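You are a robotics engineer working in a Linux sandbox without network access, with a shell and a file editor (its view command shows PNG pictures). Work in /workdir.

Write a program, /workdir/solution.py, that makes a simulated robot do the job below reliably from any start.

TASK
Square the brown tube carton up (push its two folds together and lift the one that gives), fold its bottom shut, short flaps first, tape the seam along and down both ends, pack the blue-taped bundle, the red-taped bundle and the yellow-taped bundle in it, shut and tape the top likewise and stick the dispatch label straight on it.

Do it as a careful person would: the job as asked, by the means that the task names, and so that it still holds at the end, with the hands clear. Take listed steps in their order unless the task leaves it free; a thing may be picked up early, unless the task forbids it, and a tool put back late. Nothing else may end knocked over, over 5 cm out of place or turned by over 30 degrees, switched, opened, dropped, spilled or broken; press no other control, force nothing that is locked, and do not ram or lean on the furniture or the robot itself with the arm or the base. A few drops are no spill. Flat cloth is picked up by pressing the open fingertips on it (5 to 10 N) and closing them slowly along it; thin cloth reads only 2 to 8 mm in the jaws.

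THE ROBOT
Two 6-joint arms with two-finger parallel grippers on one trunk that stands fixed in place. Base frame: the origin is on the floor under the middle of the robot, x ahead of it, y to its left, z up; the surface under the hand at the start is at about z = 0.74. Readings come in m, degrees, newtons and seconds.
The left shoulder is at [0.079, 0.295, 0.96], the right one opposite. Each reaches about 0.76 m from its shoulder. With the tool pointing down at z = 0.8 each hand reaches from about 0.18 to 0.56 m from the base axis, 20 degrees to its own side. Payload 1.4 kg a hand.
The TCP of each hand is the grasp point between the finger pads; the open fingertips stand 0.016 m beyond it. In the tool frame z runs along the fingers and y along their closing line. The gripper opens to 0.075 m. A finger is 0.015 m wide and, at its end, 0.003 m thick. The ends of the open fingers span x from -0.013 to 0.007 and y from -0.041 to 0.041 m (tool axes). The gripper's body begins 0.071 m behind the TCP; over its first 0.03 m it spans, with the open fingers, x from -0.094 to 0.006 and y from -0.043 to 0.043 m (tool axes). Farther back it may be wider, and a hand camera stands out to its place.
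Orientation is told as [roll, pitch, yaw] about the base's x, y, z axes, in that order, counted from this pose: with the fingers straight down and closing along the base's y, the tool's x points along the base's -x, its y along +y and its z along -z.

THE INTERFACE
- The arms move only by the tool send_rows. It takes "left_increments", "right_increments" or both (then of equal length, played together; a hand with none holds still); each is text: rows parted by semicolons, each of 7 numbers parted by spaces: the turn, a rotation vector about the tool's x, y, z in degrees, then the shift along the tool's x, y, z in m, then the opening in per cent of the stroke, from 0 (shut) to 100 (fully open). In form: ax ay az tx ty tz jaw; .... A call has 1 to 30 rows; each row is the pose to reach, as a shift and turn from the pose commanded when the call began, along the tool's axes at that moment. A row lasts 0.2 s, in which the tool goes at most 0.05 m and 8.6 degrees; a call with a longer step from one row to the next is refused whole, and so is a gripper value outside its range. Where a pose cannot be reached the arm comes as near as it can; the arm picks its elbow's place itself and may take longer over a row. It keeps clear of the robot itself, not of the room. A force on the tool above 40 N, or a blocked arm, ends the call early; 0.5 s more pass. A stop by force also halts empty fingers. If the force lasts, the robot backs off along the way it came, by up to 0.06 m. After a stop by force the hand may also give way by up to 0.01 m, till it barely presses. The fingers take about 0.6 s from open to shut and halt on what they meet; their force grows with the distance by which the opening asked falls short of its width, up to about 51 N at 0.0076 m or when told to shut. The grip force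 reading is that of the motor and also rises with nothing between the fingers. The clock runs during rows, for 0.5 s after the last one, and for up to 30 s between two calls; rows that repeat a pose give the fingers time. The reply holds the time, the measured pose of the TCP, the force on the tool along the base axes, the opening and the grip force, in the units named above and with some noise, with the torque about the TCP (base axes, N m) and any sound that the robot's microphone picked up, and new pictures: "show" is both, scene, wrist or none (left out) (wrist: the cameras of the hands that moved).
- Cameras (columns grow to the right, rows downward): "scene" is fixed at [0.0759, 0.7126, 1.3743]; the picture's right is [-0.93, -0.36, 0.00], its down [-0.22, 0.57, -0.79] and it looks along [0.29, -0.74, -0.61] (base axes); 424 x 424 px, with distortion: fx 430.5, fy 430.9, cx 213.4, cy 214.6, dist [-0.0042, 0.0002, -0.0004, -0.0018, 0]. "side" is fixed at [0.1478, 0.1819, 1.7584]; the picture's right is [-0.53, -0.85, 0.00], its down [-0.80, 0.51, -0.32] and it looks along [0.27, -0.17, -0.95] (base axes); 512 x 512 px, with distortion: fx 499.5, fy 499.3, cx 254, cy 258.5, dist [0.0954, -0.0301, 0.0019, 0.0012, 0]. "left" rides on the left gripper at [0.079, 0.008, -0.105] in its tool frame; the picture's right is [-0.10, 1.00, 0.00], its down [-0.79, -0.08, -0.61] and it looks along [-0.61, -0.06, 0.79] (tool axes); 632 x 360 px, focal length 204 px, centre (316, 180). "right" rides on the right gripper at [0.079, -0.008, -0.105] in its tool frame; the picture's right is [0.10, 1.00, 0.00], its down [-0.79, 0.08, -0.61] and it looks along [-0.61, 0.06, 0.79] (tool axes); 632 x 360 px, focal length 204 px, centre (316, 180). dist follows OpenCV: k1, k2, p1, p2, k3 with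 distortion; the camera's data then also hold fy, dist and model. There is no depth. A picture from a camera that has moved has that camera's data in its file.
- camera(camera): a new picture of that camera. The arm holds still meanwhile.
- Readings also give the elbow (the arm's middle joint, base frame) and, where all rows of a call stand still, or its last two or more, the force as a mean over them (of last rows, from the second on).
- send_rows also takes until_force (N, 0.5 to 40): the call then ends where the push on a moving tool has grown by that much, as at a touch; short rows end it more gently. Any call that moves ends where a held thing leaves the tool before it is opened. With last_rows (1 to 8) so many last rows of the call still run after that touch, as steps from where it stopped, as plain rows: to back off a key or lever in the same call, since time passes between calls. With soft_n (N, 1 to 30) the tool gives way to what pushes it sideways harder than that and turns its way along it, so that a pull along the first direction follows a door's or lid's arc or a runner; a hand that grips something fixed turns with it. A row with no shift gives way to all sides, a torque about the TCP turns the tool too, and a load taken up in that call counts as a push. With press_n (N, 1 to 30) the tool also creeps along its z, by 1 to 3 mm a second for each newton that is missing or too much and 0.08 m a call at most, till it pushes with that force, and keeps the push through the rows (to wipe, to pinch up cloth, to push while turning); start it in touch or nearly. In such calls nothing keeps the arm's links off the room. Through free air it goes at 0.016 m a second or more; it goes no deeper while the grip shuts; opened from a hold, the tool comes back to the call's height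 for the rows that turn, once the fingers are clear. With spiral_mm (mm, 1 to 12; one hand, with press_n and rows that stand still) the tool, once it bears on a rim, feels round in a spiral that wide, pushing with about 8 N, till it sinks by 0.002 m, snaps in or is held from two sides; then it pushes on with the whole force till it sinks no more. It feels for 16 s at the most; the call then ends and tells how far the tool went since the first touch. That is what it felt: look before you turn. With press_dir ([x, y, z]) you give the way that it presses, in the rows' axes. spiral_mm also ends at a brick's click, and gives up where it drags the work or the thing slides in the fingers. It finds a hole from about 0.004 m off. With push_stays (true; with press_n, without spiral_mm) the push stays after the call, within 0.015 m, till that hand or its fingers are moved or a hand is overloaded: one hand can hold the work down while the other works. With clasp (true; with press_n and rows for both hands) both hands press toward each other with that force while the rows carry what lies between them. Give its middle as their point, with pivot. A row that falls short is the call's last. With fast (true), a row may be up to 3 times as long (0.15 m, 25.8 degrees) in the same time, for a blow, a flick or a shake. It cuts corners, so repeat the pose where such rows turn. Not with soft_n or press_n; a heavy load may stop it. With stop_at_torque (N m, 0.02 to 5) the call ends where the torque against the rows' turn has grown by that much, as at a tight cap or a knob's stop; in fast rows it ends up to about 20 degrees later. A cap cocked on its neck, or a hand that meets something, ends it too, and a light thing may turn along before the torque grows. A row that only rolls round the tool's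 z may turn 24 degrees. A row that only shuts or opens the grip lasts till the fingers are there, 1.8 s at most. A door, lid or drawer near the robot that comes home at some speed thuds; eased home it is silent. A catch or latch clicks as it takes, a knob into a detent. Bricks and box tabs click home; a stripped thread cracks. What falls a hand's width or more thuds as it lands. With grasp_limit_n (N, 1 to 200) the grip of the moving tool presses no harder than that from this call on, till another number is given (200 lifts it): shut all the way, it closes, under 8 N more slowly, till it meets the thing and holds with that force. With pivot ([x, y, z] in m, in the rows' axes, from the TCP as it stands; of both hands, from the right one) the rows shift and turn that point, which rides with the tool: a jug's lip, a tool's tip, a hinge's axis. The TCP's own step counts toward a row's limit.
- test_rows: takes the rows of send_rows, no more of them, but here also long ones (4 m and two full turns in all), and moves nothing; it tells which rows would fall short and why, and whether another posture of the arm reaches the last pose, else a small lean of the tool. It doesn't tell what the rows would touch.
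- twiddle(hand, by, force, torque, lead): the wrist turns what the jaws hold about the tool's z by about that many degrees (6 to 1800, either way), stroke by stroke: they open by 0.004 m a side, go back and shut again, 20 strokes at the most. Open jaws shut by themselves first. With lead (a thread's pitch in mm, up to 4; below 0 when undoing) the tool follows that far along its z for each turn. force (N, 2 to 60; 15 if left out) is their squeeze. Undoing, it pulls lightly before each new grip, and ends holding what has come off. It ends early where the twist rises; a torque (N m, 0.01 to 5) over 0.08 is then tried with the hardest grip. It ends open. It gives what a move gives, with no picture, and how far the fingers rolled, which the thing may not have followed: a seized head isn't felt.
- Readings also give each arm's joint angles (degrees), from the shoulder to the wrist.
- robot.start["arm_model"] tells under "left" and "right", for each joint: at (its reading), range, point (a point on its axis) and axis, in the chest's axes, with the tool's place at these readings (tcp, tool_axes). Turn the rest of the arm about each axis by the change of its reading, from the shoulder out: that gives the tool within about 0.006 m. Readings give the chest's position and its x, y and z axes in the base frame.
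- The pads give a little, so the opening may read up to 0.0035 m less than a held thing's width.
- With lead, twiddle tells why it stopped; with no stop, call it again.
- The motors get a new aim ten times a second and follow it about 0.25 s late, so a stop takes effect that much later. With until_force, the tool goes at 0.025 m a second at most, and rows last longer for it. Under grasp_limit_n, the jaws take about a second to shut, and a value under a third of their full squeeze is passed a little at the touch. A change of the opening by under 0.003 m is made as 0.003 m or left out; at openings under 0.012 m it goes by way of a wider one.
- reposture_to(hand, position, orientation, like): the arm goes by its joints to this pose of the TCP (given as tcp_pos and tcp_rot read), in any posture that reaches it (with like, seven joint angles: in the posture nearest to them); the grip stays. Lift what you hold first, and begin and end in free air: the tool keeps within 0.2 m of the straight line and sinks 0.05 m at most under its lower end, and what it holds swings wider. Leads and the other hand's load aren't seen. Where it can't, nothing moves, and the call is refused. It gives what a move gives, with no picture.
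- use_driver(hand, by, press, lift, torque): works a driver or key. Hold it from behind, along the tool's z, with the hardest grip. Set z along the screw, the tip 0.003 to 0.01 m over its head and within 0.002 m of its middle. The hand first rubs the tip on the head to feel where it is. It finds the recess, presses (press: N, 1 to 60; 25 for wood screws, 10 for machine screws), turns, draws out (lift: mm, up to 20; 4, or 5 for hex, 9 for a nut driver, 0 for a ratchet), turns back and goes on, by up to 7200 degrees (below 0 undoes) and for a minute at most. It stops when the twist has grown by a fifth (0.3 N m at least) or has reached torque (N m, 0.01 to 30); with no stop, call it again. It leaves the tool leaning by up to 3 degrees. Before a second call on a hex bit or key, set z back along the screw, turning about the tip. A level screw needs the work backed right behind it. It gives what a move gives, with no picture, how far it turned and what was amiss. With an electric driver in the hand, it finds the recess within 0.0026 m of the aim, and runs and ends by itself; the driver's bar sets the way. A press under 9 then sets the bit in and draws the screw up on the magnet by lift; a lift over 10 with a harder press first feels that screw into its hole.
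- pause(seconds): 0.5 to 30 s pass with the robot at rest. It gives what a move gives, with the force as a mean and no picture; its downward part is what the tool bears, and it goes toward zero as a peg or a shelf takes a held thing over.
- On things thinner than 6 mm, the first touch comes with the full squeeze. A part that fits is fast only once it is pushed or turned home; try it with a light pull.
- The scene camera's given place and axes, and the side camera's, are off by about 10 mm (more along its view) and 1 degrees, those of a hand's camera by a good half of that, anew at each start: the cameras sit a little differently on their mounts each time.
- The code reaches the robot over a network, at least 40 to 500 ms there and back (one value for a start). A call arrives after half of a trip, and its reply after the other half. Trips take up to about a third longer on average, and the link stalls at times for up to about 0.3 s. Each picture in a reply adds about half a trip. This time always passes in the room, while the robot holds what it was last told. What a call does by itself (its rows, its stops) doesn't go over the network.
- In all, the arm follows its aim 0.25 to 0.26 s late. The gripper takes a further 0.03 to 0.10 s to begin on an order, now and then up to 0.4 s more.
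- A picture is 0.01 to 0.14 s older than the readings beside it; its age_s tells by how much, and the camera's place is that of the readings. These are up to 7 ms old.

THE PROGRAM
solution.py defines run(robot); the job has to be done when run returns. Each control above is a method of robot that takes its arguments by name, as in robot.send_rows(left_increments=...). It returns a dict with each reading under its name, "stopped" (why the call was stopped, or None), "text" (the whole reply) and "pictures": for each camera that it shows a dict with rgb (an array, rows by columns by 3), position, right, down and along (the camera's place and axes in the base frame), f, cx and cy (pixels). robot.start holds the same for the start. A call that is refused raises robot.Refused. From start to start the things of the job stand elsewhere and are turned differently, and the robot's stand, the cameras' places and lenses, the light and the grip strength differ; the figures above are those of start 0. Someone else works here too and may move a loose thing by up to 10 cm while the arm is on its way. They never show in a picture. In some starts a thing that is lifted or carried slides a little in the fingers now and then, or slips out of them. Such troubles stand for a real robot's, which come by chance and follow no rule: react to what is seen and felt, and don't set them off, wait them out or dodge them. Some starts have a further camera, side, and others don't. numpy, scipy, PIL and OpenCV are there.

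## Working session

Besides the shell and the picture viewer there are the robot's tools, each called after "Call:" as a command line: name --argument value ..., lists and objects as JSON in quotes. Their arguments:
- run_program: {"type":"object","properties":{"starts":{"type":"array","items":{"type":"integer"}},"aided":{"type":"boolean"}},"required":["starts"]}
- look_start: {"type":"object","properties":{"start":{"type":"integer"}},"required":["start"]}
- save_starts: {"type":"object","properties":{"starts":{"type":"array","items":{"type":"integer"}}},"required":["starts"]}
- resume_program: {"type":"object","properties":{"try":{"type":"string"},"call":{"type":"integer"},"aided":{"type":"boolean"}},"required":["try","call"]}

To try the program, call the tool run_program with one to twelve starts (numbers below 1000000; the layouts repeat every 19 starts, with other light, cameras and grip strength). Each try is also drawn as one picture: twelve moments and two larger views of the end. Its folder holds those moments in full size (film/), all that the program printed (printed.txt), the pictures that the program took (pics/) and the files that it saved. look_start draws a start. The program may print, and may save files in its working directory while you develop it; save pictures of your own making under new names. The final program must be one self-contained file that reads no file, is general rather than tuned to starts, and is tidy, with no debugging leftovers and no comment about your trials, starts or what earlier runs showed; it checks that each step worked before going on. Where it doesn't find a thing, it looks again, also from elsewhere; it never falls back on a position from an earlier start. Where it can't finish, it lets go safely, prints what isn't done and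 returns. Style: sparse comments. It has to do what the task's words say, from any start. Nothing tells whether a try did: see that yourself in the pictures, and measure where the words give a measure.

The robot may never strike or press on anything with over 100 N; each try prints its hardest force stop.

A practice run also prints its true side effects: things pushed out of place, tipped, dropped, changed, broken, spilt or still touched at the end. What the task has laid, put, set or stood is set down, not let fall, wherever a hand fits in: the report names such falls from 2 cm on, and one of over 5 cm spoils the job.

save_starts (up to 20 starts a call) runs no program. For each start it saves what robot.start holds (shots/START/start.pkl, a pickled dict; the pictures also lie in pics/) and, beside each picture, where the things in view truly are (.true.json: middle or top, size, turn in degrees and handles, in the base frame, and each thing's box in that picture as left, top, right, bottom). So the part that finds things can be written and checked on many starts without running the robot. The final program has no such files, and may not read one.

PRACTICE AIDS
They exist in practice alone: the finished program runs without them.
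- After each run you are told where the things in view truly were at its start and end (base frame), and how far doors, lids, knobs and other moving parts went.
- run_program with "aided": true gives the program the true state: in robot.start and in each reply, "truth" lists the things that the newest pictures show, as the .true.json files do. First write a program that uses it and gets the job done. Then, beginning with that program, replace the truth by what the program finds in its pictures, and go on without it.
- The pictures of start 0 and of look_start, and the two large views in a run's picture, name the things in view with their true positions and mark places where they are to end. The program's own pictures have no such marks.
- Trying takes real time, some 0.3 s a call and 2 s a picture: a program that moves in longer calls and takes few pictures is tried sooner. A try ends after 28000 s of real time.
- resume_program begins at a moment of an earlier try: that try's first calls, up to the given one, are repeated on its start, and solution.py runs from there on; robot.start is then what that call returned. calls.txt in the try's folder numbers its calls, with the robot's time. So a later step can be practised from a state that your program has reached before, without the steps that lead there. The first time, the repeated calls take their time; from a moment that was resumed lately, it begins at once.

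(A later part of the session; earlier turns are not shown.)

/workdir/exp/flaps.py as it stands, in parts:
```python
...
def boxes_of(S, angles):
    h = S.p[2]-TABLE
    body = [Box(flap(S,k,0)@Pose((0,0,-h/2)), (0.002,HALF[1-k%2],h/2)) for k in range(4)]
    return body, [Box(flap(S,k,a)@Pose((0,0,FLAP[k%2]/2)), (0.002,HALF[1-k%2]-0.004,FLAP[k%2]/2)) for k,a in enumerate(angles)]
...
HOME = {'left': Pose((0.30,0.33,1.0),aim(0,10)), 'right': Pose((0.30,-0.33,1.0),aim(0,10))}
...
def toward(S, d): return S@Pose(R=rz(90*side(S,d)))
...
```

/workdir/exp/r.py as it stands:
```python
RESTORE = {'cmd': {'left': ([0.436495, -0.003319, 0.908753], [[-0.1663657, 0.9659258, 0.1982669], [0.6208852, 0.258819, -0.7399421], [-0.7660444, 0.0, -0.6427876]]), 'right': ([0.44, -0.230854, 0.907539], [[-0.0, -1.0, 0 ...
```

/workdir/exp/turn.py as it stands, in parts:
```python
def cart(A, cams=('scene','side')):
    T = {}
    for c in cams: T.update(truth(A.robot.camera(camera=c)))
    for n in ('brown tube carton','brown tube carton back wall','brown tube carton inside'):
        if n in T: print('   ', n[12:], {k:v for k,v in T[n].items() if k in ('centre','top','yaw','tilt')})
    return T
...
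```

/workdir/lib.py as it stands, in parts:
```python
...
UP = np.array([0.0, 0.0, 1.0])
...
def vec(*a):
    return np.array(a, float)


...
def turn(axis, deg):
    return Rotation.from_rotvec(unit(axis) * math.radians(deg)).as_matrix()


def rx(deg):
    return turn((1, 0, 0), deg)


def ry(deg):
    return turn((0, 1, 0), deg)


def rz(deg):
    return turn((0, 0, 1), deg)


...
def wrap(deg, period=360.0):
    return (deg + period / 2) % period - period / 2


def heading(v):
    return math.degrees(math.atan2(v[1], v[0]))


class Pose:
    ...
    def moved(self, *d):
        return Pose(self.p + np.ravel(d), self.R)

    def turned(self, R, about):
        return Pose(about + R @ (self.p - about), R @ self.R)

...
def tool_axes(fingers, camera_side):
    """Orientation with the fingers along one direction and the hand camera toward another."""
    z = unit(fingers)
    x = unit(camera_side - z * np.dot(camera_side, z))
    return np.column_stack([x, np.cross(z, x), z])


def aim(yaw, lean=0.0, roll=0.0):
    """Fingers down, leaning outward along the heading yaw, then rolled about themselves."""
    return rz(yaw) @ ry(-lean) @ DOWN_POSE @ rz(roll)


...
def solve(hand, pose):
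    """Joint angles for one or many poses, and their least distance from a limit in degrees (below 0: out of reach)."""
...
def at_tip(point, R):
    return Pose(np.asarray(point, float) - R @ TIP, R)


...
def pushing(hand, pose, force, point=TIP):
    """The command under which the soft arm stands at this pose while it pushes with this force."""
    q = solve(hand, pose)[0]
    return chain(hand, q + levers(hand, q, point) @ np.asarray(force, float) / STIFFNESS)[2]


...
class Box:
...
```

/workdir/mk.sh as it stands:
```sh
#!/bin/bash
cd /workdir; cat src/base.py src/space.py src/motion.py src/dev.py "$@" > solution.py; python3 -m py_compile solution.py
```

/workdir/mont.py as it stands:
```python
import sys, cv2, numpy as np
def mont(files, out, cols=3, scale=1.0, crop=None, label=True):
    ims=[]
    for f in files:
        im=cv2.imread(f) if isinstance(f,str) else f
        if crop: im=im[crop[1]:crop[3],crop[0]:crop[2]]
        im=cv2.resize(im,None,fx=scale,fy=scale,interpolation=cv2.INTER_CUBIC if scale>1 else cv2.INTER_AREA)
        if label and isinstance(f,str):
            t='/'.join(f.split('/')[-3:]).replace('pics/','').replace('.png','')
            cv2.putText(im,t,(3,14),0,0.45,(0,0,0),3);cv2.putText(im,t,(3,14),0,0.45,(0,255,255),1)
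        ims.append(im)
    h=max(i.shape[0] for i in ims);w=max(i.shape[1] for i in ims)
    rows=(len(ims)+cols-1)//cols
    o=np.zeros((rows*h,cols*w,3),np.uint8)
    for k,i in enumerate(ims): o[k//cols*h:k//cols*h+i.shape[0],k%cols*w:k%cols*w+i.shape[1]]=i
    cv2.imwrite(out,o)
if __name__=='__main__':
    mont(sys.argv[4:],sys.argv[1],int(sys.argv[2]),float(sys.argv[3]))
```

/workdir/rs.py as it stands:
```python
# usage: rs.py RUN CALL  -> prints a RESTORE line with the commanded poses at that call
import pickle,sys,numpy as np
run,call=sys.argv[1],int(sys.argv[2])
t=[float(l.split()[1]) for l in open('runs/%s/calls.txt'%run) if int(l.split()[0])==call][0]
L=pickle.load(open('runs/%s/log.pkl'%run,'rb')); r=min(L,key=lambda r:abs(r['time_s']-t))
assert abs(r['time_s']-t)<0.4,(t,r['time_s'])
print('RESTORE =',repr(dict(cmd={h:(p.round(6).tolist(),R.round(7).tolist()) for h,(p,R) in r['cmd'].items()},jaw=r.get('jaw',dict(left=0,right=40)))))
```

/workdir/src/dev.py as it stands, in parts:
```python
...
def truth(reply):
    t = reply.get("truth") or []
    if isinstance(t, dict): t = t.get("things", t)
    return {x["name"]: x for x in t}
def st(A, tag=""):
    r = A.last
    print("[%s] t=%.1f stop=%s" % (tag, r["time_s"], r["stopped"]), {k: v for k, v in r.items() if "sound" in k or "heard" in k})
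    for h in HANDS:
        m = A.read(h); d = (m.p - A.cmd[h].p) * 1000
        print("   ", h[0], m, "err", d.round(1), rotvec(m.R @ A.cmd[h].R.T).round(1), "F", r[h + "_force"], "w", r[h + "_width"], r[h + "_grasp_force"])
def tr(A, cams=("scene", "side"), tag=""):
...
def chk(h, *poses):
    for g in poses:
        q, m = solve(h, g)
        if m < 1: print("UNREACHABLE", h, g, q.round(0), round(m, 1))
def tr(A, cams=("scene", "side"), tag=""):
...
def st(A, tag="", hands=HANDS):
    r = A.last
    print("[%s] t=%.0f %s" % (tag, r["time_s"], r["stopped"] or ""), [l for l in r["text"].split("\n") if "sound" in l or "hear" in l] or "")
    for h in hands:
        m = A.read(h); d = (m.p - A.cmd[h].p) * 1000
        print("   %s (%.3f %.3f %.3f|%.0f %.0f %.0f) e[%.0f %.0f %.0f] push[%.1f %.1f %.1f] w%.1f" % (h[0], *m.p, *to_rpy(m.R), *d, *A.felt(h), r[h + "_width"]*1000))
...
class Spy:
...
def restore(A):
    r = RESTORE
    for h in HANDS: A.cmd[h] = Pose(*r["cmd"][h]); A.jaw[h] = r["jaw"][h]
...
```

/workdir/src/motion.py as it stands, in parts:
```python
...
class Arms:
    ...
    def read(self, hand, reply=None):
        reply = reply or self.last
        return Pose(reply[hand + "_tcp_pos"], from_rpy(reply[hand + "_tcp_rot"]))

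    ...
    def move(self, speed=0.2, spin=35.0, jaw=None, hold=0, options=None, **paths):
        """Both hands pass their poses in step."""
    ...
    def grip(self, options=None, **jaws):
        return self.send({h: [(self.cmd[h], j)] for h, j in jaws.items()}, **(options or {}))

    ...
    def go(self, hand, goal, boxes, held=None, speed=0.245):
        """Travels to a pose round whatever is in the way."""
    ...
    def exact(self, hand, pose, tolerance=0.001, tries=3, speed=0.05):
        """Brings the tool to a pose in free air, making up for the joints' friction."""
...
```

```bash
cd /workdir; C=$(grep send_rows runs/075_start5/calls.txt | tail -1 | cut -d' ' -f1); echo $C; python3 rs.py 075_start5 $C > exp/r.py; cat > exp/x.py <<'E'
def run(robot):
    robot = Spy(robot); A = Arms(robot); restore(A)
    K = Pose((0.424,0.069,0.8235)); B = [Box(K@Pose((0,-0.037,0)),(0.124,0.094,0.084))]
    A.move(left=A.cmd['left'].moved(0,0.0,0.12)); A.go('left', Pose((0.3,0.42,1.0),aim(0,10)), B)
    CORN = np.array([(a*0.124,b,c*0.084) for a in (1,-1) for b in (0.057,-0.131) for c in (1,-1)]); hinge = vec(0,-0.0505,0.0818)
    head,cam,yaw1,u,bend = -30,-1,90,0,20
    f = vec(-math.sin(math.radians(head)), math.cos(math.radians(head)), 0)
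    G = at_tip((u,-0.1305+0.035,0.0818), tool_axes(f, cam*np.cross(f,UP)))
    def carried(t, tilt, lift):
        R = rz(yaw1*t) @ rx(-tilt)
        p = K.p + t*(vec(0.42,0.0,0)-K.p); p[2] = 0.74 + lift - (CORN@R.T)[:,2].min()
        return Pose(p,R)
    first = K@G.turned(rx(-bend), hinge)
    A.grip(right=70); A.go('right', first.moved(0,0,-0.012)@Pose((0,0,-0.06)), B); A.move(right=first.moved(0,0,-0.012), speed=0.06)
    A.move(right=first, jaw=dict(right=0), hold=3); st(A,'pinch',['right'])
    A.move(right=[pushing('right',carried(t*t, bend+(90-bend)*min(1,1.3*t), 0.03)@G,(0,0,1)) for t in np.linspace(0,1,7)], speed=0.08, spin=25); cart(A)
    A.move(right=carried(1,90,0)@G, speed=0.04); A.grip(right=60); A.move(right=A.cmd['right'].moved(0,0,0.06), speed=0.08)
    T = tr(A,('scene','side')); c = T['brown tube carton inside']; S = Pose((*c['top'][:2],0.848), rz(c['yaw'])); S = toward(S, vec(0,1,0)); print(S)
    body, fl = boxes_of(S,[0]*4); obs = body+fl
    A.go('right', HOME['right'], obs)
    for name, slot in (('blue',1),('red',-1),('yellow',0)):
        T = {}
        for cam in ('scene','side','left'): T.update(truth(robot.camera(camera=cam)))
        b = T[name+'-taped bundle']; c = T['brown tube carton inside']; S = toward(Pose((*c['top'][:2],0.848), rz(c['yaw'])), vec(0,1,0)); print(name, b['centre'], b['yaw'], S)
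        y = wrap(b['yaw']+90,180)-90
        g = Pose((*b['centre'][:2],0.768), aim(y)); chk('left',g)
        A.grip(left=75); A.go('left', g.moved(0,0,0.07), obs); A.move(left=g.moved(0,0,0.02),speed=0.1); A.exact('left', g); A.grip(left=0, options=dict(grasp_limit_n=25)); st(A,'got',['left'])
        held = np.array([(x,0,0.01,0.026) for x in np.linspace(-0.09,0.09,7)])
        w = lambda P: pushing('left',P,(0,0,3.9),vec(0,0,0))
        A.move(left=w(g.moved(0,0,0.06)), speed=0.1)
        R0 = aim(heading(-S.R[:,0]))
        put = lambda off,z,tilt=0: Pose(S@vec(0,off,0)*vec(1,1,0)+vec(0,0,z), turn(S.R[:,0],tilt)@R0)
        top = put(0,0.98); chk('left',top)
        A.go('left', w(top), obs, held=held, speed=0.18)
        way = [put(0,0.93),put(0,0.87),put(slot*0.02,0.83,slot*8),put(slot*0.044,0.795,slot*17)]; chk('left',*way)
        A.move(left=[w(p) for p in way], speed=0.06); st(A,'in',['left']); robot.camera(camera='side')
        A.move(left=put(slot*0.044,0.777,slot*17), speed=0.04); st(A,'down',['left'])
        A.grip(left=62); A.move(left=[A.cmd['left']@Pose((0,0,-0.04)), put(0,0.88), put(0,0.96)], speed=0.1)
    T = {}
    for cam in ('scene','side','left'): T.update(truth(robot.camera(camera=cam)))
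    print([(n,t['centre'],t['yaw'],t['tilt']) for n,t in T.items() if 'bundle' in n]); tr(A)
E
./mk.sh exp/r.py exp/flaps.py exp/turn.py exp/x.py; python3 - <<'E'
import sys; sys.path.insert(0,'/workdir')
from lib import *
for x in (0.39,0.42):
  for yaw in (-90,90):
    print(x,yaw,[solve('left',Pose((x-o,0,z),turn((0,1,0),t)@aim(yaw)))[1].round() for o,z,t in ((0,0.98,0),(0,0.87,0),(0.044,0.777,17),(-0.044,0.777,-17))], [solve('right',Pose((x-o,0,z),turn((0,1,0),t)@aim(yaw)))[1].round() for o,z,t in ((0,0.98,0),(0,0.87,0),(0.044,0.777,17),(-0.044,0.777,-17))])
E
```

```text
278
0.39 -90 [np.float64(-18.0), np.float64(15.0), np.float64(17.0), np.float64(36.0)] [np.float64(-10.0), np.float64(-10.0), np.float64(-8.0), np.float64(-9.0)]
0.39 90 [np.float64(-10.0), np.float64(-10.0), np.float64(-8.0), np.float64(-9.0)] [np.float64(-18.0), np.float64(15.0), np.float64(17.0), np.float64(36.0)]
0.42 -90 [np.float64(-17.0), np.float64(6.0), np.float64(6.0), np.float64(25.0)] [np.float64(-7.0), np.float64(-7.0), np.float64(-6.0), np.float64(-7.0)]
0.42 90 [np.float64(-7.0), np.float64(-7.0), np.float64(-6.0), np.float64(-7.0)] [np.float64(-17.0), np.float64(6.0), np.float64(6.0), np.float64(25.0)]
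```

```bash
cd /workdir; cat > t.py <<'E'
from lib import *
for yaw in (-90,-60,-30):
  for x,y in ((0.39,0),(0.42,0),(0.39,0.05),(0.42,0.05),(0.45,-0.04),(0.42,-0.04)):
    u=rz(yaw)[:,0]; n=rz(yaw)[:,1]; c=vec(x,y,0)
    m=lambda p,R: int(solve('left',Pose(p,R))[1])
    print(yaw,x,y,'top',[m(c-0.02*u+UP*(0.965+0.11*math.sin(math.radians(l))),aim(yaw,l)) for l in (0,10,20,30)],'mid',[m(c+UP*z,aim(yaw,l)) for z,l in ((0.95,15),(0.92,10),(0.89,5),(0.86,0))],'slot',[m(c+o*n+UP*0.777,turn(u,t)@aim(yaw)) for o,t in ((0,0),(0.044,17),(-0.044,-17))])
E
python3 t.py; for r in 057 061 062; do echo "=== $r"; sed -n '/^def run/,$p' runs/${r}_start5/solution.py; done
```

```text
-90 0.39 0 top [-5, 2, 9, 16] mid [16, 17, 17, 17] slot [25, 35, 16]
-90 0.42 0 top [-16, -7, 3, 11] mid [8, 9, 8, 7] slot [15, 25, 6]
-90 0.39 0.05 top [3, 8, 12, 16] mid [19, 21, 23, 24] slot [39, 53, 23]
-90 0.42 0.05 top [-1, 3, 7, 12] mid [15, 17, 19, 20] slot [31, 42, 18]
-90 0.45 -0.04 top [-28, -21, -14, -6] mid [-12, -13, -14, -16] slot [-9, 0, -18]
-90 0.42 -0.04 top [-18, -11, -8, 3] mid [-4, -4, -4, -6] slot [1, 10, -7]
-60 0.39 0 top [-8, 7, 19, 31] mid [21, 19, 16, 11] slot [20, 24, 16]
-60 0.42 0 top [-15, 0, 14, 27] mid [11, 8, 5, 1] slot [9, 13, 5]
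-60 0.39 0.05 top [2, 12, 21, 31] mid [25, 24, 23, 22] slot [36, 41, 29]
-60 0.42 0.05 top [-4, 8, 18, 29] mid [21, 20, 19, 16] slot [25, 30, 20]
-60 0.45 -0.04 top [-31, -18, -5, 8] mid [-10, -13, -17, -22] slot [-14, -10, -18]
-60 0.42 -0.04 top [-21, -9, 3, 17] mid [0, -3, -7, -11] slot [-4, 0, -7]
-30 0.39 0 top [-9, 7, 20, 32] mid [21, 19, 15, 11] slot [19, 17, 22]
-30 0.42 0 top [-15, 0, 15, 29] mid [11, 8, 5, 0] slot [8, 6, 10]
-30 0.39 0.05 top [2, 13, 24, 34] mid [26, 25, 23, 21] slot [35, 34, 37]
-30 0.42 0.05 top [-5, 9, 21, 33] mid [23, 21, 19, 14] slot [23, 22, 24]
-30 0.45 -0.04 top [-31, -18, -4, 9] mid [-9, -13, -17, -23] slot [-15, -17, -13]
-30 0.42 -0.04 top [-21, -9, 4, 18] mid [0, -3, -7, -12] slot [-4, -7, -1]
=== 057
def run(robot):
    robot = Spy(robot); A = Arms(robot); restore(A)
    A.move(right=A.cmd['right'].moved(0,-0.08,0.03)); A.grip(left=0,right=0)
    ang = {}
    HOME = {'left': Pose((0.30,0.33,1.0),aim(0,10)), 'right': Pose((0.30,-0.33,1.0),aim(0,10))}
    for w in ('left','right'):
        S = frame(tr(A,('scene','side'))); o = OTHER[w]
        k = side(S, vec(0,1 if o=='left' else -1,0))
        body, fl = boxes_of(S,[ang.get(i,0) for i in range(4)])
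        out = heading(flap(S,k,0).R[:,0]); R = aim(out-3*np.sign(out),72)
        def ramp(a, f=0, up=0):
            return pushing(w, Pose(flap(S,k,a)@vec(0,0,0.074)+UP*up-R@EDGE, R), f*R[:,0], EDGE)
        A.go(o, HOME[o], body+fl); A.go(w, ramp(0,up=0.04), body+fl); A.move(**{w:ramp(0,up=0.01)}, speed=0.1)
        A.move(**{w:[ramp(a,f) for a,f in ((0,3),(10,5),(20,6),(35,7),(50,7),(65,7),(80,7))]}, speed=0.05); st(A,'80',[w]); tr(A,('side',))
        A.move(**{w:[ramp(a) for a in (65,45,25)]+[ramp(20,up=0.02)]}, speed=0.1); ang[k]=45
    A.go('right', HOME['right'], body+fl)
    for w in ('right','left'):
        S = frame(tr(A,('scene','side'))); o = OTHER[w]
        k = side(S, vec(0,1 if w=='left' else -1,0)); kk = side(S, vec(-1,0,0))
        body, fl = boxes_of(S,[ang.get(i,0) for i in range(4)])
        inward = heading(-flap(S,k,0).R[:,0])
        P = at_tip(flap(S,kk,0)@vec(0,0,0.058)-flap(S,k,0).R[:,0]*0.085, aim(inward+180,35))
        def arc(a, f=0, out=0):
            F = flap(S,k,a); lat = flap(S,kk,0).R[:,0]*0.01
            return pushing(w, at_tip(F@vec(0.007+out,0,0.058)+lat, aim(inward,55-0.35*a)), -f*F.R[:,0])
        A.grip(**{w:0,o:50})
        A.go(w, arc(40,out=0.04), body+fl); A.go(o, P.moved(0,0,0.045), body+fl)
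        A.move(**{o:P, w:arc(40,out=0.01)}, speed=0.08); A.grip(**{o:0}); st(A,'pinch'); tr(A,('side',))
        for aa in ((55,70,90),(110,130,145),(160,)):
            A.move(**{w:[arc(a,4) for a in aa]}, speed=0.05); st(A,str(aa[-1]),[w]); tr(A,('side',))
        A.move(**{w:[arc(a) for a in (150,125,100,80,60)]}, speed=0.08); ang[k]=95
        A.grip(**{o:50}); A.move(**{o:P.moved(0,0,0.045), w:arc(60).moved(0,0,0.02)}, speed=0.1)
    tr(A,('side','scene'))
=== 061
def run(robot):
    robot = Spy(robot); A = Arms(robot); restore(A)
    A.grip(left=40,right=0)
    S = toward(frame(tr(A,('scene','side'))), vec(0,1,0)); u = S.R[:,0]
    body, fl = boxes_of(S,[55,0,40,0]); n = flap(S,3,0).R[:,0]
    def hold(a, lean, f=0, out=0, r=0.058):
        F = flap(S,2,a); R = aim(heading(u), lean); g = Pose(F@vec(0.002+out,0,r)-n*0.015-R@LENS, R); chk('right',g)
        return pushing('right', g, -f*F.R[:,0], LENS)
    best = max((min(solve('left',flap(S,3,a)@flap(S,3,0).inv()@at_tip(flap(S,3,0)@vec(0,0,0.058)+u*0.088+UP*up, aim(heading(-u),l)))[1] for a,up in ((0,0.045),(0,0),(40,0),(75,0))),l) for l in range(60,86,3)); print(best)
    G = flap(S,3,0).inv()@at_tip(flap(S,3,0)@vec(0,0,0.058)+u*0.088, aim(heading(-u),best[1]))
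    A.go('right', hold(40,72,out=0.035), body+fl)
    A.go('left', (flap(S,3,0)@G).moved(0,0,0.045), body+fl); A.move(left=flap(S,3,0)@G, speed=0.06); A.grip(left=0); st(A,'pinch'); tr(A,('side',))
    for ws in (((40,72,0),(55,75,3),(70,78,4),(85,78,4)),((90,62,4),),((95,46,5),),((100,40,5),)):
        A.move(right=[hold(*w) for w in ws], speed=0.05, spin=20); st(A,str(ws[-1]),['right']); T=tr(A,('side',))
    if min(T['brown tube carton %s bottom flap'%s]['now'] for s in ('left','right'))<85: return
    for aa in ((0,10,20),(30,40)):
        A.move(left=[pushing('left',flap(S,3,a)@G,(0,0,-7)) for a in aa], speed=0.05, spin=20); st(A,str(aa),['left']); tr(A,('side',))
    A.move(right=[hold(90,46).moved(0,0,0.03).moved(-n*0.015),hold(90,46).moved(-u*0.05-n*0.03+UP*0.1)], speed=0.1); tr(A,('side',))
    for aa in ((50,60),(70,80)):
        A.move(left=[pushing('left',flap(S,3,a)@G,(0,0,-7)) for a in aa], speed=0.05, spin=20); st(A,str(aa),['left']); tr(A,('side',))
=== 062
def run(robot):
    robot = Spy(robot); A = Arms(robot); restore(A)
    S = toward(frame(tr(A,('scene','side'))), vec(0,1,0)); u = S.R[:,0]
    G = flap(S,3,0).inv()@at_tip(flap(S,3,0)@vec(0,0,0.058)+u*0.088, aim(heading(-u),72))
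    body, fl = boxes_of(S,[90,0,90,80])
    A.go('right', Pose((0.36,-0.42,1.0),aim(0,10)), body+fl)
    E = Pose((0.45,-0.05,S.p[2]), rz(150))
    A.move(left=[pushing('left',flap(S,3,a)@G,(0,0,-f)) for a,f in ((65,5),(50,3))], speed=0.06); tr(A,('side',))
    A.move(left=[pushing('left',flap(S.blend(E,t),3,50)@G,(0,0,-2.5)) for t in np.linspace(0,1,7)], speed=0.06, spin=20); st(A,'yawed',['left'])
    A.move(left=[pushing('left',flap(E,3,a)@G,(0,0,-7)) for a in (50,65,80)], speed=0.06)
    S = toward(frame(tr(A,('scene','side'))), vec(-1,0,0)); print(S); u = S.R[:,0]; body, fl = boxes_of(S,[90,0,90,80])
    def face(h, k, a, f=0, r=0.066, out=0, along=0, yaw=0):
        F = flap(S,k,a); n = flap(S,k,0).R[:,0]; g = at_tip(F@vec(0.006+out,0,r)+u*along, aim(heading(-n)+yaw, 55)); chk(h,g)
        return pushing(h, g, -f*F.R[:,0])
    A.go('right', face('right',1,0,out=0.03), body+fl)
    for aa,f in (((0,10,20),5),((35,50),6),((70,90),7),((90,),10)):
        A.move(right=[face('right',1,a,f) for a in aa], speed=0.05); st(A,str(aa[-1])); T=tr(A,('side',))
    A.move(left=[pushing('left',flap(S,3,a)@G,(0,0,-f)) for a,f in ((60,4),(42,0))], speed=0.06); A.grip(left=30); A.move(left=flap(S,3,42)@G@Pose((0,0,-0.06)), speed=0.08); tr(A,('side',))
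    A.grip(left=0); body, fl = boxes_of(S,[90,90,90,38])
    A.go('left', face('left',3,38,out=0.03,along=0.06,yaw=30), body+fl)
    for aa,f in (((38,50),4),((70,90),7),((90,),10)):
        A.move(left=[face('left',3,a,f,along=0.06,yaw=30) for a in aa], speed=0.05); st(A,str(aa[-1])); T=tr(A,('side',))
    A.move(left=[face('left',3,a,along=0.06,yaw=30) for a in (80,60,40,20)], right=[face('right',1,a) for a in (80,60,40,20)], speed=0.08); tr(A,('side','scene'))
```

```bash
cd /workdir; python3 - <<'E'
s=open('exp/x.py').read()
s=s.replace("vec(0.42,0.0,0)-K.p","vec(0.40,0.05,0)-K.p")
s=s.replace("put = lambda off,z,tilt=0: Pose(S@vec(0,off,0)*vec(1,1,0)+vec(0,0,z), turn(S.R[:,0],tilt)@R0)","put = lambda off,z,tilt=0,lean=0,along=0: Pose(S@vec(along,off,0)*vec(1,1,0)+vec(0,0,z), turn(S.R[:,0],tilt)@R0@ry(-lean))")
s=s.replace("top = put(0,0.98); chk('left',top)","top = put(0,1.005,0,20,-0.015); chk('left',top); print(top.R[:,2])")
s=s.replace("way = [put(0,0.93),put(0,0.87),","way = [put(0,0.965,0,20,-0.015),put(0,0.955,0,15,0.004),put(0,0.925,0,0,0.004),put(0,0.87),")
s=s.replace("put(0,0.88), put(0,0.96)]","put(0,0.88), put(0,0.94,0,5), put(0,0.98,0,15)]")
open('exp/x.py','w').write(s)
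E
./mk.sh exp/r.py exp/flaps.py exp/turn.py exp/x.py; python3 -c "
from lib import *
print((aim(-90)@ry(-20))[:,2], aim(-90,20)[:,2], (turn((0,1,0),17)@aim(-90))[:,2])"
```

```text
[ 5.37320859e-13 -3.42020143e-01 -9.39692621e-01] [ 5.37320859e-13 -3.42020143e-01 -9.39692621e-01] [-0.2923717   0.         -0.95630476]
```

Call:
resume_program --try "075_start5" --call 278 --aided true

```text
start 5: the program crashed; ended at 564 s after 54 calls; force stops 0; side effects: none; picture: runs/076_start5/film.png
truly, at the start (base frame, m): brown tube carton middle [0.46, -0.09, 0.742], turned -90.0 degrees; blue-taped bundle middle [0.435, 0.068, 0.758], turned 86.0 degrees; brown tube carton inside top [0.415, -0.09, 0.823], turned -90.0 degrees; red-taped bundle middle [0.426, 0.141, 0.758], turned -94.0 degrees; yellow-taped bundle middle [0.574, 0.281, 0.758], turned -51.0 degrees; dispatch label middle [0.685, -0.3, 0.815], turned -90.0 degrees; brown tube carton front bottom flap middle [0.369, -0.09, 0.742], turned to 0.0 degrees (shut 90.0, open 0.0); brown tube carton left bottom flap middle [0.373, -0.05, 0.748], turned to 0.0 degrees (shut 90.0, open 0.0); brown tube carton back bottom flap middle [0.369, -0.25, 0.751], turned to 0.0 degrees (shut 90.0, open 0.0); brown tube carton left wall middle [0.46, -0.05, 0.748], turned to 2.0 degrees (shut 90.0, open 0.0); brown tube carton back wall middle [0.46, -0.25, 0.751], turned to 178.0 degrees (shut 90.0, open 0.0); brown tube carton front top flap middle [0.551, -0.09, 0.742], turned to 0.0 degrees (shut 90.0, open 0.0); brown tube carton left top flap middle [0.547, -0.05, 0.748], turned to 0.0 degrees (shut 90.0, open 0.0); brown tube carton back top flap middle [0.551, -0.25, 0.751], turned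 to 0.0 degrees (shut 90.0, open 0.0); leaflet middle [0.0, 0.799, 0.873], turned 0.0 degrees
truly, at the end (base frame, m): brown tube carton middle [0.319, 0.052, 0.792], turned 89.0 degrees; blue-taped bundle middle [0.376, 0.313, 0.758], turned 90.0 degrees; brown tube carton inside top [0.4, 0.051, 0.748], turned 89.0 degrees; red-taped bundle middle [0.371, 0.381, 0.758], turned -90.0 degrees; yellow-taped bundle middle [0.58, 0.309, 0.758], turned -67.0 degrees; dispatch label middle [0.685, -0.3, 0.815], turned -90.0 degrees; brown tube carton front top flap middle [0.318, 0.052, 0.884], turned to -0.0 degrees (shut 90.0, open 0.0); brown tube carton back top flap middle [0.483, 0.045, 0.884], turned to -1.3 degrees (shut 90.0, open 0.0); brown tube carton left top flap middle [0.399, -0.074, 0.88], turned to -1.5 degrees (shut 90.0, open 0.0); brown tube carton right top flap middle [0.402, 0.17, 0.88], turned to 0.0 degrees (shut 90.0, open 0.0); brown tube carton back wall middle [0.482, 0.045, 0.793], turned to 88.0 degrees (shut 90.0, open 0.0); brown tube carton left wall middle [0.399, -0.073, 0.793], turned to 91.9 degrees (shut 90.0, open 0.0); brown tube carton right wall middle [0.402, 0.17, 0.793], turned to 92.0 degrees (shut 90.0, open 0.0); brown tube carton front bottom flap middle [0.359, 0.052, 0.742], turned to 90.0 degrees (shut 90.0, open 0.0); brown tube carton back bottom flap middle [0.442, 0.045, 0.742], turned to 89.9 degrees (shut 90.0, open 0.0); brown tube carton left bottom flap middle [0.401, -0.033, 0.746], turned to 89.7 degrees (shut 90.0, open 0.0)
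truly, parts that move: brown tube carton front bottom flap turns from 90 (shut) to 0 (open) degrees: 0 at the start, 0 to 90.1 on the way, 90 at the end; brown tube carton left bottom flap turns from 90 (shut) to 0 (open) degrees: 0 at the start, 0 to 89.7 on the way, 89.7 at the end; brown tube carton back bottom flap turns from 90 (shut) to 0 (open) degrees: 0 at the start, 0 to 90.1 on the way, 89.9 at the end; brown tube carton left wall turns from 90 (shut) to 0 (open) degrees: 2 at the start, 2 to 92 on the way, 91.9 at the end; brown tube carton back wall turns from 90 (shut) to 0 (open) degrees: 178 at the start, 88 to 178 on the way, 88 at the end; brown tube carton front top flap turns from 90 (shut) to 0 (open) degrees: 0 at the start, -9 to 0.8 on the way, -0 at the end; brown tube carton left top flap turns from 90 (shut) to 0 (open) degrees: 0 at the start, -2.3 to 0.1 on the way, -1.5 at the end; brown tube carton back top flap turns from 90 (shut) to 0 (open) degrees: 0 at the start, -1.3 to 1.3 on the way, -1.3 at the end
[pinch] t=478  
   r (0.415 -0.033 0.935|74 -10 -29) e[1 3 10] push[-0.1 -0.6 -1.0] w2.6
    arton {'centre': [0.308, 0.053, 0.814], 'yaw': 89.0, 'tilt': 94}
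    arton back wall {'centre': [0.471, 0.043, 0.803]}
    arton inside {'top': [0.386, 0.05, 0.764], 'yaw': 89.0}
   T  ([0.315, 0.056, 0.792], 89.0, 90) [0.396, 0.054, 0.748] kb=90 kt=1 kw=88 fb=90 ft=-0 lb=90 lt=0 lw=92 rb=90 rt=0 rw=92
(0.3960 0.0540 0.8480 | 180.0 -0.0 -91.0)
blue [0.37, 0.31, 0.758] 90.0 (0.3960 0.0540 0.8480 | 180.0 -0.0 -91.0)
[got] t=509  
   l (0.362 0.313 0.787|-2 2 -90) e[-6 2 22] push[3.8 2.6 -18.3] w0.0
[-0.006  -0.342  -0.9397]
[in] t=522  
   l (0.350 0.056 0.808|-17 0 -91) e[-0 -0 3] push[-0.1 -0.0 -0.5] w0.0
[down] t=524  
   l (0.354 0.053 0.783|-16 -0 -91) e[2 -2 6] push[-0.5 0.3 -2.2] w0.0
red [0.368, 0.38, 0.758] -90.0 (0.4000 0.0510 0.8480 | 180.0 -0.0 -91.0)
[got] t=543  
   l (0.363 0.383 0.787|-1 2 -90) e[-3 3 22] push[3.5 3.2 -18.0] w0.0
[-0.006  -0.342  -0.9397]
[in] t=556  
   l (0.454 0.046 0.812|20 -1 -91) e[1 -1 3] push[0.1 0.2 -0.2] w0.0
[down] t=558  
   l (0.446 0.052 0.779|17 -0 -91) e[2 1 2] push[-0.2 -0.2 -0.1] w0.0
yellow [0.58, 0.309, 0.758] -67.0 (0.4000 0.0510 0.8480 | 180.0 -0.0 -91.0)
UNREACHABLE left (0.5800 0.3090 0.7680 | 0.0 -0.0 -67.0) [-3. 85. 14. 82.  0. 64.] -4.1
Traceback (most recent call last):
  File "solution.py", line 620, in run
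    A.grip(left=75); A.go('left', g.moved(0,0,0.07), obs); A.move(left=g.moved(0,0,0.02),speed=0.1); A.exact('left', g); A.grip(left=0, options=dict(grasp_limit_n=25)); st(A,'got',['left'])
                     ~~~~^^^^^^^^^^^^^^^^^^^^^^^^^^^^^^^^
  File "solution.py", line 389, in go
    raise Trouble("no way for the %s hand" % hand)
<run_path>.Trouble: no way for the left hand
```

```bash
cd /workdir; python3 mont.py v/a.png 5 0.7 $(ls runs/076_start5/pics/*side.png)
```

```text
(no output)
```

View /workdir/v/a.png

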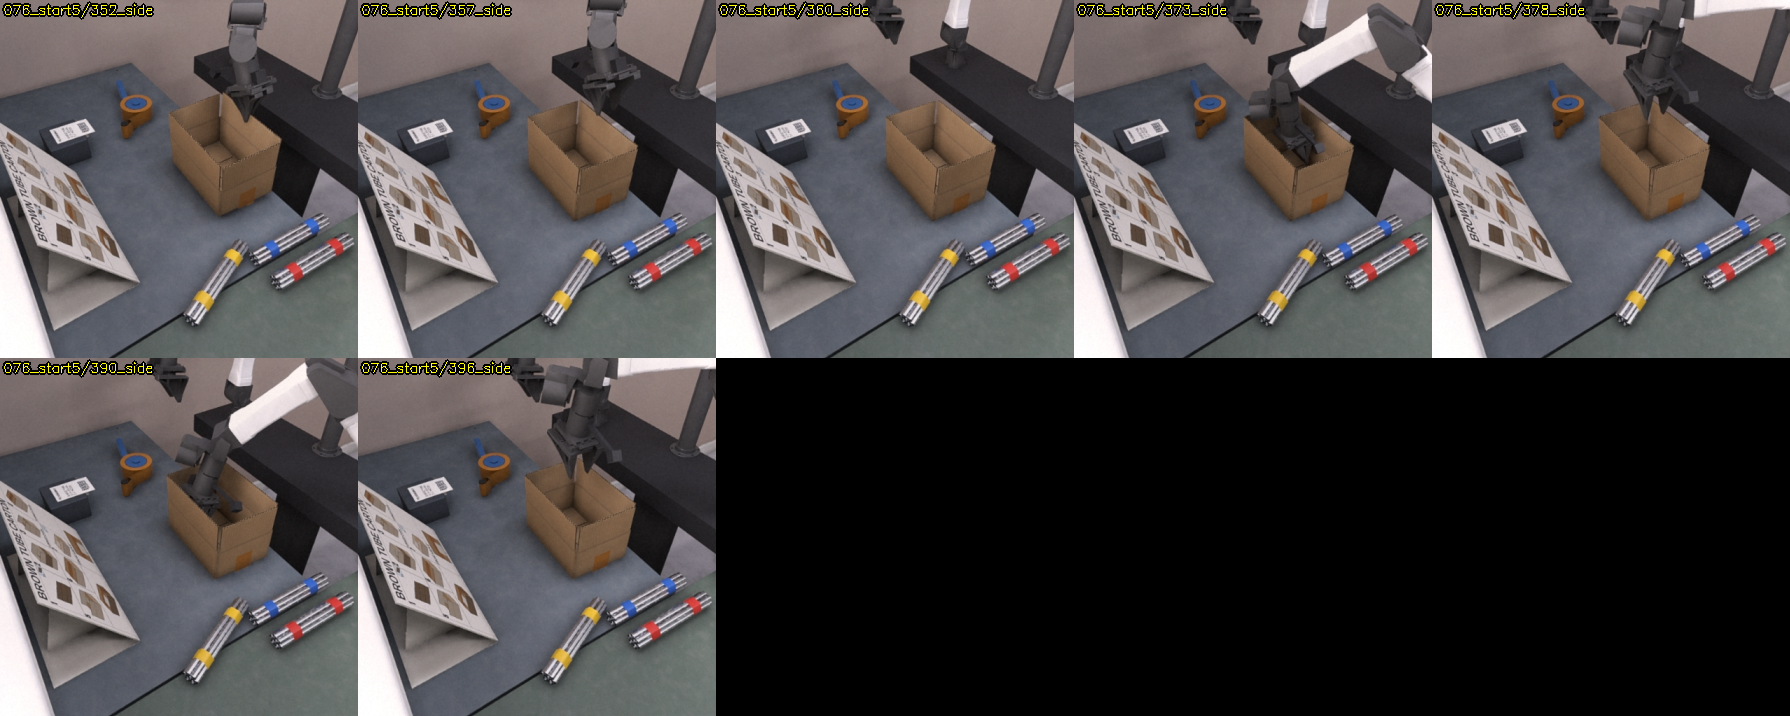

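```bash
cd /workdir
grep -n "" runs/076_start5/calls.txt | sed -n '279,300p' | cut -d: -f2
```

```text
279 465.7 s send_rows
280 468.2 s send_rows
281 469.4 s send_rows
282 474.8 s send_rows
283 476.5 s send_rows
284 478.0 s send_rows
285 485.0 s send_rows
286 486.5 s send_rows
287 486.7 s camera
288 487.1 s camera
289 488.9 s send_rows
290 490.5 s send_rows
291 492.0 s send_rows
292 492.3 s camera
293 492.6 s camera
294 495.8 s send_rows
295 496.0 s camera
296 496.3 s camera
297 496.6 s camera
298 498.0 s send_rows
299 501.1 s send_rows
300 502.4 s send_rows
```

```bash
cd /workdir; python3 rs.py 076_start5 294 > exp/r.py; cat > exp/x.py <<'E'
def seen(A, cams):
    T = {}
    for cam in cams: T.update(truth(A.robot.camera(camera=cam)))
    return T
def run(robot):
    robot = Spy(robot); A = Arms(robot); restore(A)
    S = Pose((0.396,0.054,0.848), rz(89)); body, fl = boxes_of(S,[0]*4); obs = body+fl
    w = lambda P: pushing('left',P,(0,0,3.9),vec(0,0,0))
    def take(g):
        A.grip(left=100); A.go('left', g.moved(0,0,0.08), obs); robot.camera(camera='left'); A.move(left=g.moved(0,0,0.02),speed=0.1); A.exact('left', g); robot.camera(camera='left'); A.grip(left=0, options=dict(grasp_limit_n=25)); st(A,'got',['left'])
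    for name, slot in (('blue',1),('red',-1),('yellow',0)):
        T = seen(A,('scene','side'))
        b = T[name+'-taped bundle']; c = T['brown tube carton inside']; S = toward(Pose((*c['top'][:2],0.848), rz(c['yaw'])), vec(0,1,0)); print(name, b['centre'], b['yaw'], S)
        y = wrap(b['yaw']+90,180)-90
        if name=='yellow':
            R = turn(rz(y)[:,0],15)@aim(y); g = Pose((*b['centre'][:2],0.768), R); chk('left',g); take(g)
            e = Pose((0.40,0.32,0.768), rz(-90-y)@R); A.move(left=[w(g.moved(0,0,0.03)),w(e.moved(0,0,0.03)),e], speed=0.1); A.grip(left=100); A.move(left=e.moved(0,0,0.08))
            b = seen(A,('side','scene','left'))[name+'-taped bundle']; y = wrap(b['yaw']+90,180)-90
        g = Pose((*b['centre'][:2],0.768), aim(y)); chk('left',g); take(g)
        held = np.array([(x,0,0.01,0.026) for x in np.linspace(-0.09,0.09,7)])
        A.move(left=w(g.moved(0,0,0.06)), speed=0.1)
        R0 = aim(heading(-S.R[:,0]))
        put = lambda off,z,tilt=0,lean=0,along=0: Pose(S@vec(along,off,0)*vec(1,1,0)+vec(0,0,z), turn(S.R[:,0],tilt)@R0@ry(-lean))
        top = put(0,1.005,0,20,-0.015); chk('left',top)
        A.go('left', w(top), obs, held=held, speed=0.18); t = seen(A,('side','left'))[name+'-taped bundle']; print('top', t['centre'], t['yaw'], t['tilt'], A.read('left')@vec(0,0,0.0105))
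        way = [put(0,0.965,0,20,-0.015),put(0,0.955,0,15,0.004),put(0,0.925,0,0,0.004),put(0,0.87),put(slot*0.02,0.83,slot*8),put(slot*0.044,0.795,slot*17)]; chk('left',*way)
        A.move(left=[w(p) for p in way], speed=0.06); st(A,'in',['left']); robot.camera(camera='side')
        A.move(left=put(slot*0.044,0.777,slot*17), speed=0.04); st(A,'down',['left'])
        A.grip(left=62); A.move(left=[A.cmd['left']@Pose((0,0,-0.04)), put(0,0.88), put(0,0.94,0,5), put(0,0.98,0,15)], speed=0.1)
    T = seen(A,('scene','side','left'))
    print([(n,t['centre'],t['yaw'],t['tilt']) for n,t in T.items() if 'bundle' in n]); tr(A)
E
./mk.sh exp/r.py exp/flaps.py exp/turn.py exp/x.py; python3 -c "
from lib import *
for t in (15,-15,25): print(t, solve('left',Pose((0.58,0.309,0.768),turn(rz(-67)[:,0],t)@aim(-67)))[1], solve('left',Pose((0.58,0.309,0.848),turn(rz(-67)[:,0],t)@aim(-67)))[1])"
```

```text
15 23.74947450587178 16.907409638471954
-15 -31.860746333092436 -37.39992797819103
25 41.443970253219135 35.25885776882887
```

Call:
resume_program --try "076_start5" --call 294 --aided true

```text
start 5: the program crashed; ended at 591 s after 58 calls; force stops 0; side effects: none; picture: runs/077_start5/film.png
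truly, at the start (base frame, m): brown tube carton middle [0.46, -0.09, 0.742], turned -90.0 degrees; blue-taped bundle middle [0.435, 0.068, 0.758], turned 86.0 degrees; brown tube carton inside top [0.415, -0.09, 0.823], turned -90.0 degrees; red-taped bundle middle [0.426, 0.141, 0.758], turned -94.0 degrees; yellow-taped bundle middle [0.574, 0.281, 0.758], turned -51.0 degrees; dispatch label middle [0.685, -0.3, 0.815], turned -90.0 degrees; brown tube carton front bottom flap middle [0.369, -0.09, 0.742], turned to 0.0 degrees (shut 90.0, open 0.0); brown tube carton left bottom flap middle [0.373, -0.05, 0.748], turned to 0.0 degrees (shut 90.0, open 0.0); brown tube carton back bottom flap middle [0.369, -0.25, 0.751], turned to 0.0 degrees (shut 90.0, open 0.0); brown tube carton left wall middle [0.46, -0.05, 0.748], turned to 2.0 degrees (shut 90.0, open 0.0); brown tube carton back wall middle [0.46, -0.25, 0.751], turned to 178.0 degrees (shut 90.0, open 0.0); brown tube carton front top flap middle [0.551, -0.09, 0.742], turned to 0.0 degrees (shut 90.0, open 0.0); brown tube carton left top flap middle [0.547, -0.05, 0.748], turned to 0.0 degrees (shut 90.0, open 0.0); brown tube carton back top flap middle [0.551, -0.25, 0.751], turned to 0.0 degrees (shut 90.0, open 0.0); leaflet middle [0.0, 0.799, 0.873], turned 0.0 degrees
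truly, at the end (base frame, m): brown tube carton middle [0.318, 0.053, 0.792], turned 89.0 degrees; blue-taped bundle middle [0.379, 0.314, 0.758], turned 90.0 degrees; red-taped bundle middle [0.372, 0.382, 0.758], turned -90.0 degrees; yellow-taped bundle middle [0.58, 0.31, 0.758], turned -67.0 degrees; dispatch label middle [0.685, -0.3, 0.815], turned -90.0 degrees; brown tube carton right top flap middle [0.402, 0.171, 0.88], turned to 0.0 degrees (shut 90.0, open 0.0); brown tube carton right wall middle [0.402, 0.171, 0.793], turned to 92.0 degrees (shut 90.0, open 0.0); brown tube carton right bottom flap middle [0.4, 0.13, 0.746], turned to 89.7 degrees (shut 90.0, open 0.0); blue tape gun middle [0.442, -0.402, 0.769], turned 76.0 degrees; brown tube carton front top flap middle [0.318, 0.053, 0.884], turned to -0.0 degrees (shut 90.0, open 0.0); brown tube carton back top flap middle [0.483, 0.045, 0.884], turned to -1.5 degrees (shut 90.0, open 0.0); brown tube carton front bottom flap middle [0.359, 0.053, 0.742], turned to 90.0 degrees (shut 90.0, open 0.0); brown tube carton back wall middle [0.482, 0.045, 0.793], turned to 88.0 degrees (shut 90.0, open 0.0); brown tube carton left top flap middle [0.398, -0.074, 0.88], turned to -1.5 degrees (shut 90.0, open 0.0); brown tube carton back bottom flap middle [0.441, 0.046, 0.742], turned to 89.9 degrees (shut 90.0, open 0.0); brown tube carton left wall middle [0.398, -0.073, 0.793], turned to 91.9 degrees (shut 90.0, open 0.0)
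truly, parts that move: brown tube carton front bottom flap turns from 90 (shut) to 0 (open) degrees: 0 at the start, 0 to 90.1 on the way, 90 at the end; brown tube carton left bottom flap turns from 90 (shut) to 0 (open) degrees: 0 at the start, 0 to 89.8 on the way, 89.7 at the end; brown tube carton back bottom flap turns from 90 (shut) to 0 (open) degrees: 0 at the start, 0 to 90 on the way, 89.9 at the end; brown tube carton left wall turns from 90 (shut) to 0 (open) degrees: 2 at the start, 2 to 92 on the way, 91.9 at the end; brown tube carton back wall turns from 90 (shut) to 0 (open) degrees: 178 at the start, 88 to 178 on the way, 88 at the end; brown tube carton front top flap turns from 90 (shut) to 0 (open) degrees: 0 at the start, -9 to 0.8 on the way, -0 at the end; brown tube carton left top flap turns from 90 (shut) to 0 (open) degrees: 0 at the start, -2.3 to 0.1 on the way, -1.5 at the end; brown tube carton back top flap turns from 90 (shut) to 0 (open) degrees: 0 at the start, -1.5 to 1.2 on the way, -1.5 at the end
blue [0.37, 0.31, 0.758] 90.0 (0.3960 0.0540 0.8480 | 180.0 -0.0 -91.0)
[got] t=511  
   l (0.363 0.313 0.787|-2 2 -90) e[-6 3 22] push[3.8 2.5 -18.0] w0.0
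top [0.374, 0.313, 0.758] 90.0 0 [0.3979 0.0347 1.008 ]
[in] t=524  
   l (0.351 0.055 0.808|-16 -0 -91) e[-0 -1 3] push[-0.1 0.1 0.5] w0.0
[down] t=526  
   l (0.354 0.052 0.784|-16 -0 -91) e[2 -3 7] push[-0.6 0.3 -2.0] w0.0
red [0.368, 0.38, 0.758] -90.0 (0.4000 0.0520 0.8480 | 180.0 -0.0 -91.0)
[got] t=547  
   l (0.363 0.384 0.787|-1 2 -90) e[-4 4 22] push[3.5 2.9 -17.9] w0.0
top [0.372, 0.382, 0.758] -90.0 0 [0.4044 0.035  1.0066]
[in] t=560  
   l (0.454 0.046 0.812|20 -1 -91) e[0 -2 3] push[0.7 0.3 -1.1] w0.0
[down] t=562  
   l (0.446 0.051 0.781|18 0 -91) e[2 0 4] push[-0.0 -0.1 -0.9] w0.0
yellow [0.58, 0.309, 0.758] -67.0 (0.4000 0.0520 0.8480 | 180.0 -0.0 -91.0)
[got] t=582  
   l (0.587 0.307 0.786|17 -0 -67) e[9 -3 23] push[2.1 1.4 -6.6] w0.0
UNREACHABLE left (0.5800 0.3100 0.7680 | 0.0 -0.0 -67.0) [-3. 85. 14. 82.  0. 64.] -4.0
Traceback (most recent call last):
  File "solution.py", line 612, in run
    g = Pose((*b['centre'][:2],0.768), aim(y)); chk('left',g); take(g)
                                                               ~~~~^^^
  File "solution.py", line 603, in take
    A.grip(left=100); A.go('left', g.moved(0,0,0.08), obs); robot.camera(camera='left'); A.move(left=g.moved(0,0,0.02),speed=0.1); A.exact('left', g); robot.camera(camera='left'); A.grip(left=0, options=dict(grasp_limit_n=25)); st(A,'got',['left'])
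                      ~~~~^^^^^^^^^^^^^^^^^^^^^^^^^^^^^^^^
  File "solution.py", line 389, in go
    raise Trouble("no way for the %s hand" % hand)
<run_path>.Trouble: no way for the left hand
```

```bash
cd /workdir; ls runs/077_start5/pics/*left.png | head -20; python3 mont.py v/a.png 3 0.9 $(ls runs/077_start5/pics/*left.png | head -3) $(ls runs/077_start5/pics/*left.png | tail -1) $(ls runs/077_start5/pics/*side.png | tail -3 | head -2)
```

```text
runs/077_start5/pics/365_left.png
runs/077_start5/pics/370_left.png
runs/077_start5/pics/375_left.png
runs/077_start5/pics/386_left.png
runs/077_start5/pics/391_left.png
runs/077_start5/pics/396_left.png
runs/077_start5/pics/407_left.png
runs/077_start5/pics/412_left.png
runs/077_start5/pics/419_left.png
```

View /workdir/v/a.png

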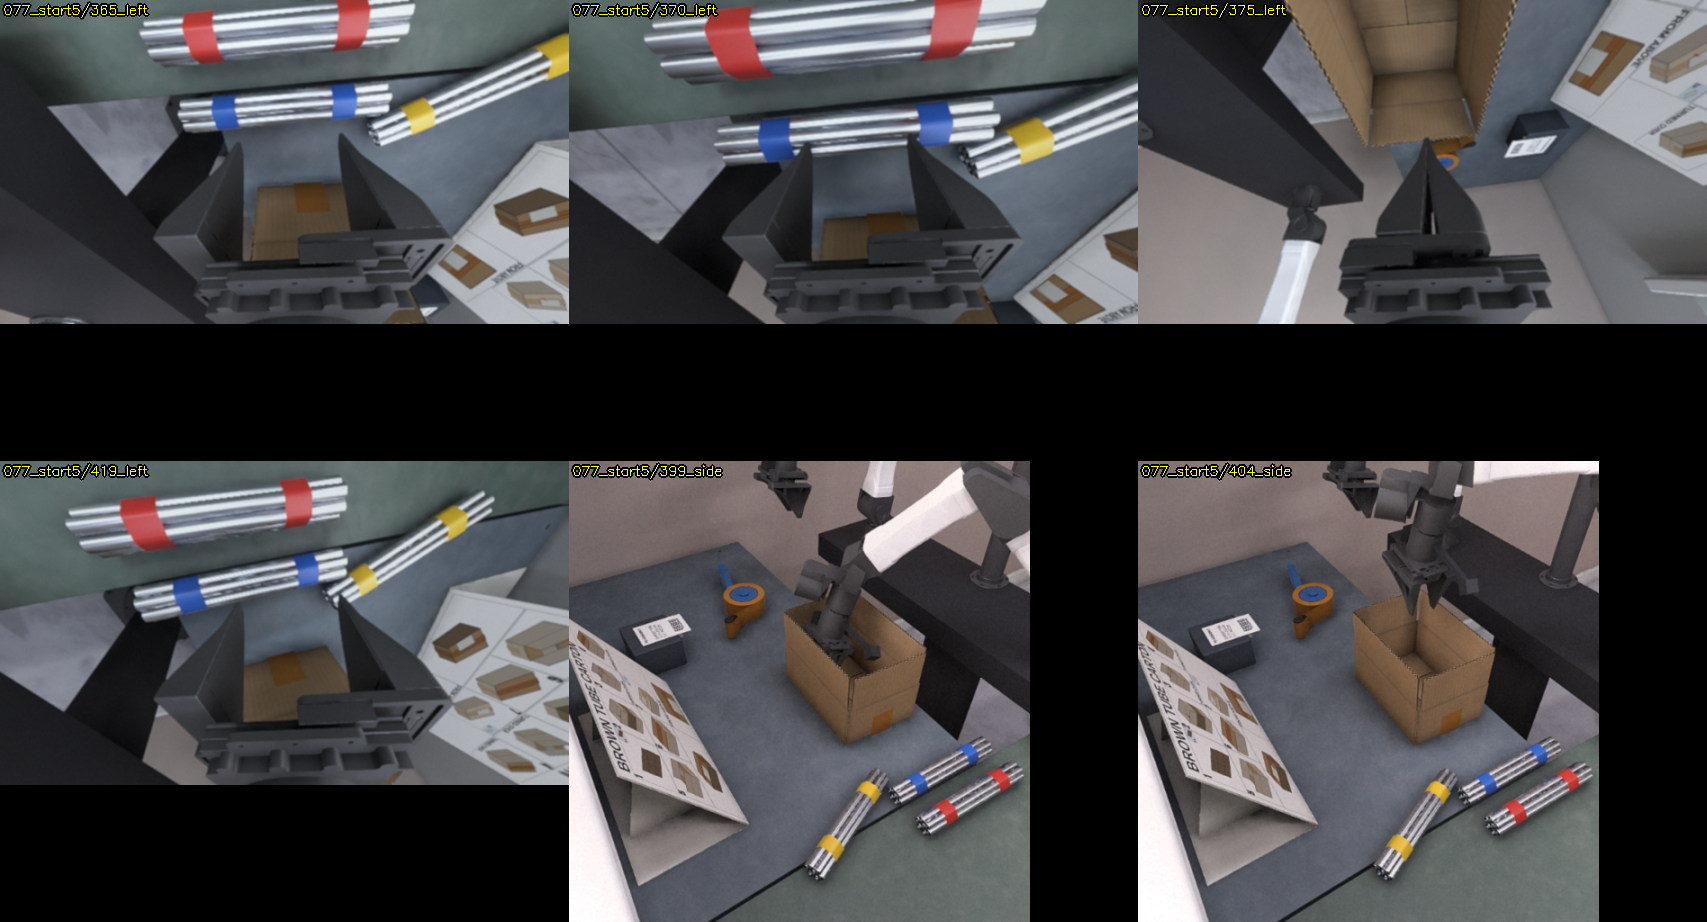

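```bash
cd /workdir
python3 - <<'E'
s=open('exp/x.py').read()
s=s.replace("y = wrap(b['yaw']+90,180)-90","y = wrap(b['yaw']+90,180)")
s=s.replace("R = turn(rz(y)[:,0],15)@aim(y); g","R = aim(y,25); g").replace("Pose((0.40,0.32,0.768), rz(-90-y)@R)","Pose((0.42,0.32,0.768), rz(-y)@R)")
s=s.replace("A.grip(left=100); A.go('left', g.moved(0,0,0.08), obs); robot.camera(camera='left');","A.grip(left=80); A.go('left', g.moved(0,0,0.08), obs);").replace("A.exact('left', g); robot.camera(camera='left');","A.exact('left', g);")
open('exp/x.py','w').write(s)
E
./mk.sh exp/r.py exp/flaps.py exp/turn.py exp/x.py
```

```text
(no output)
```

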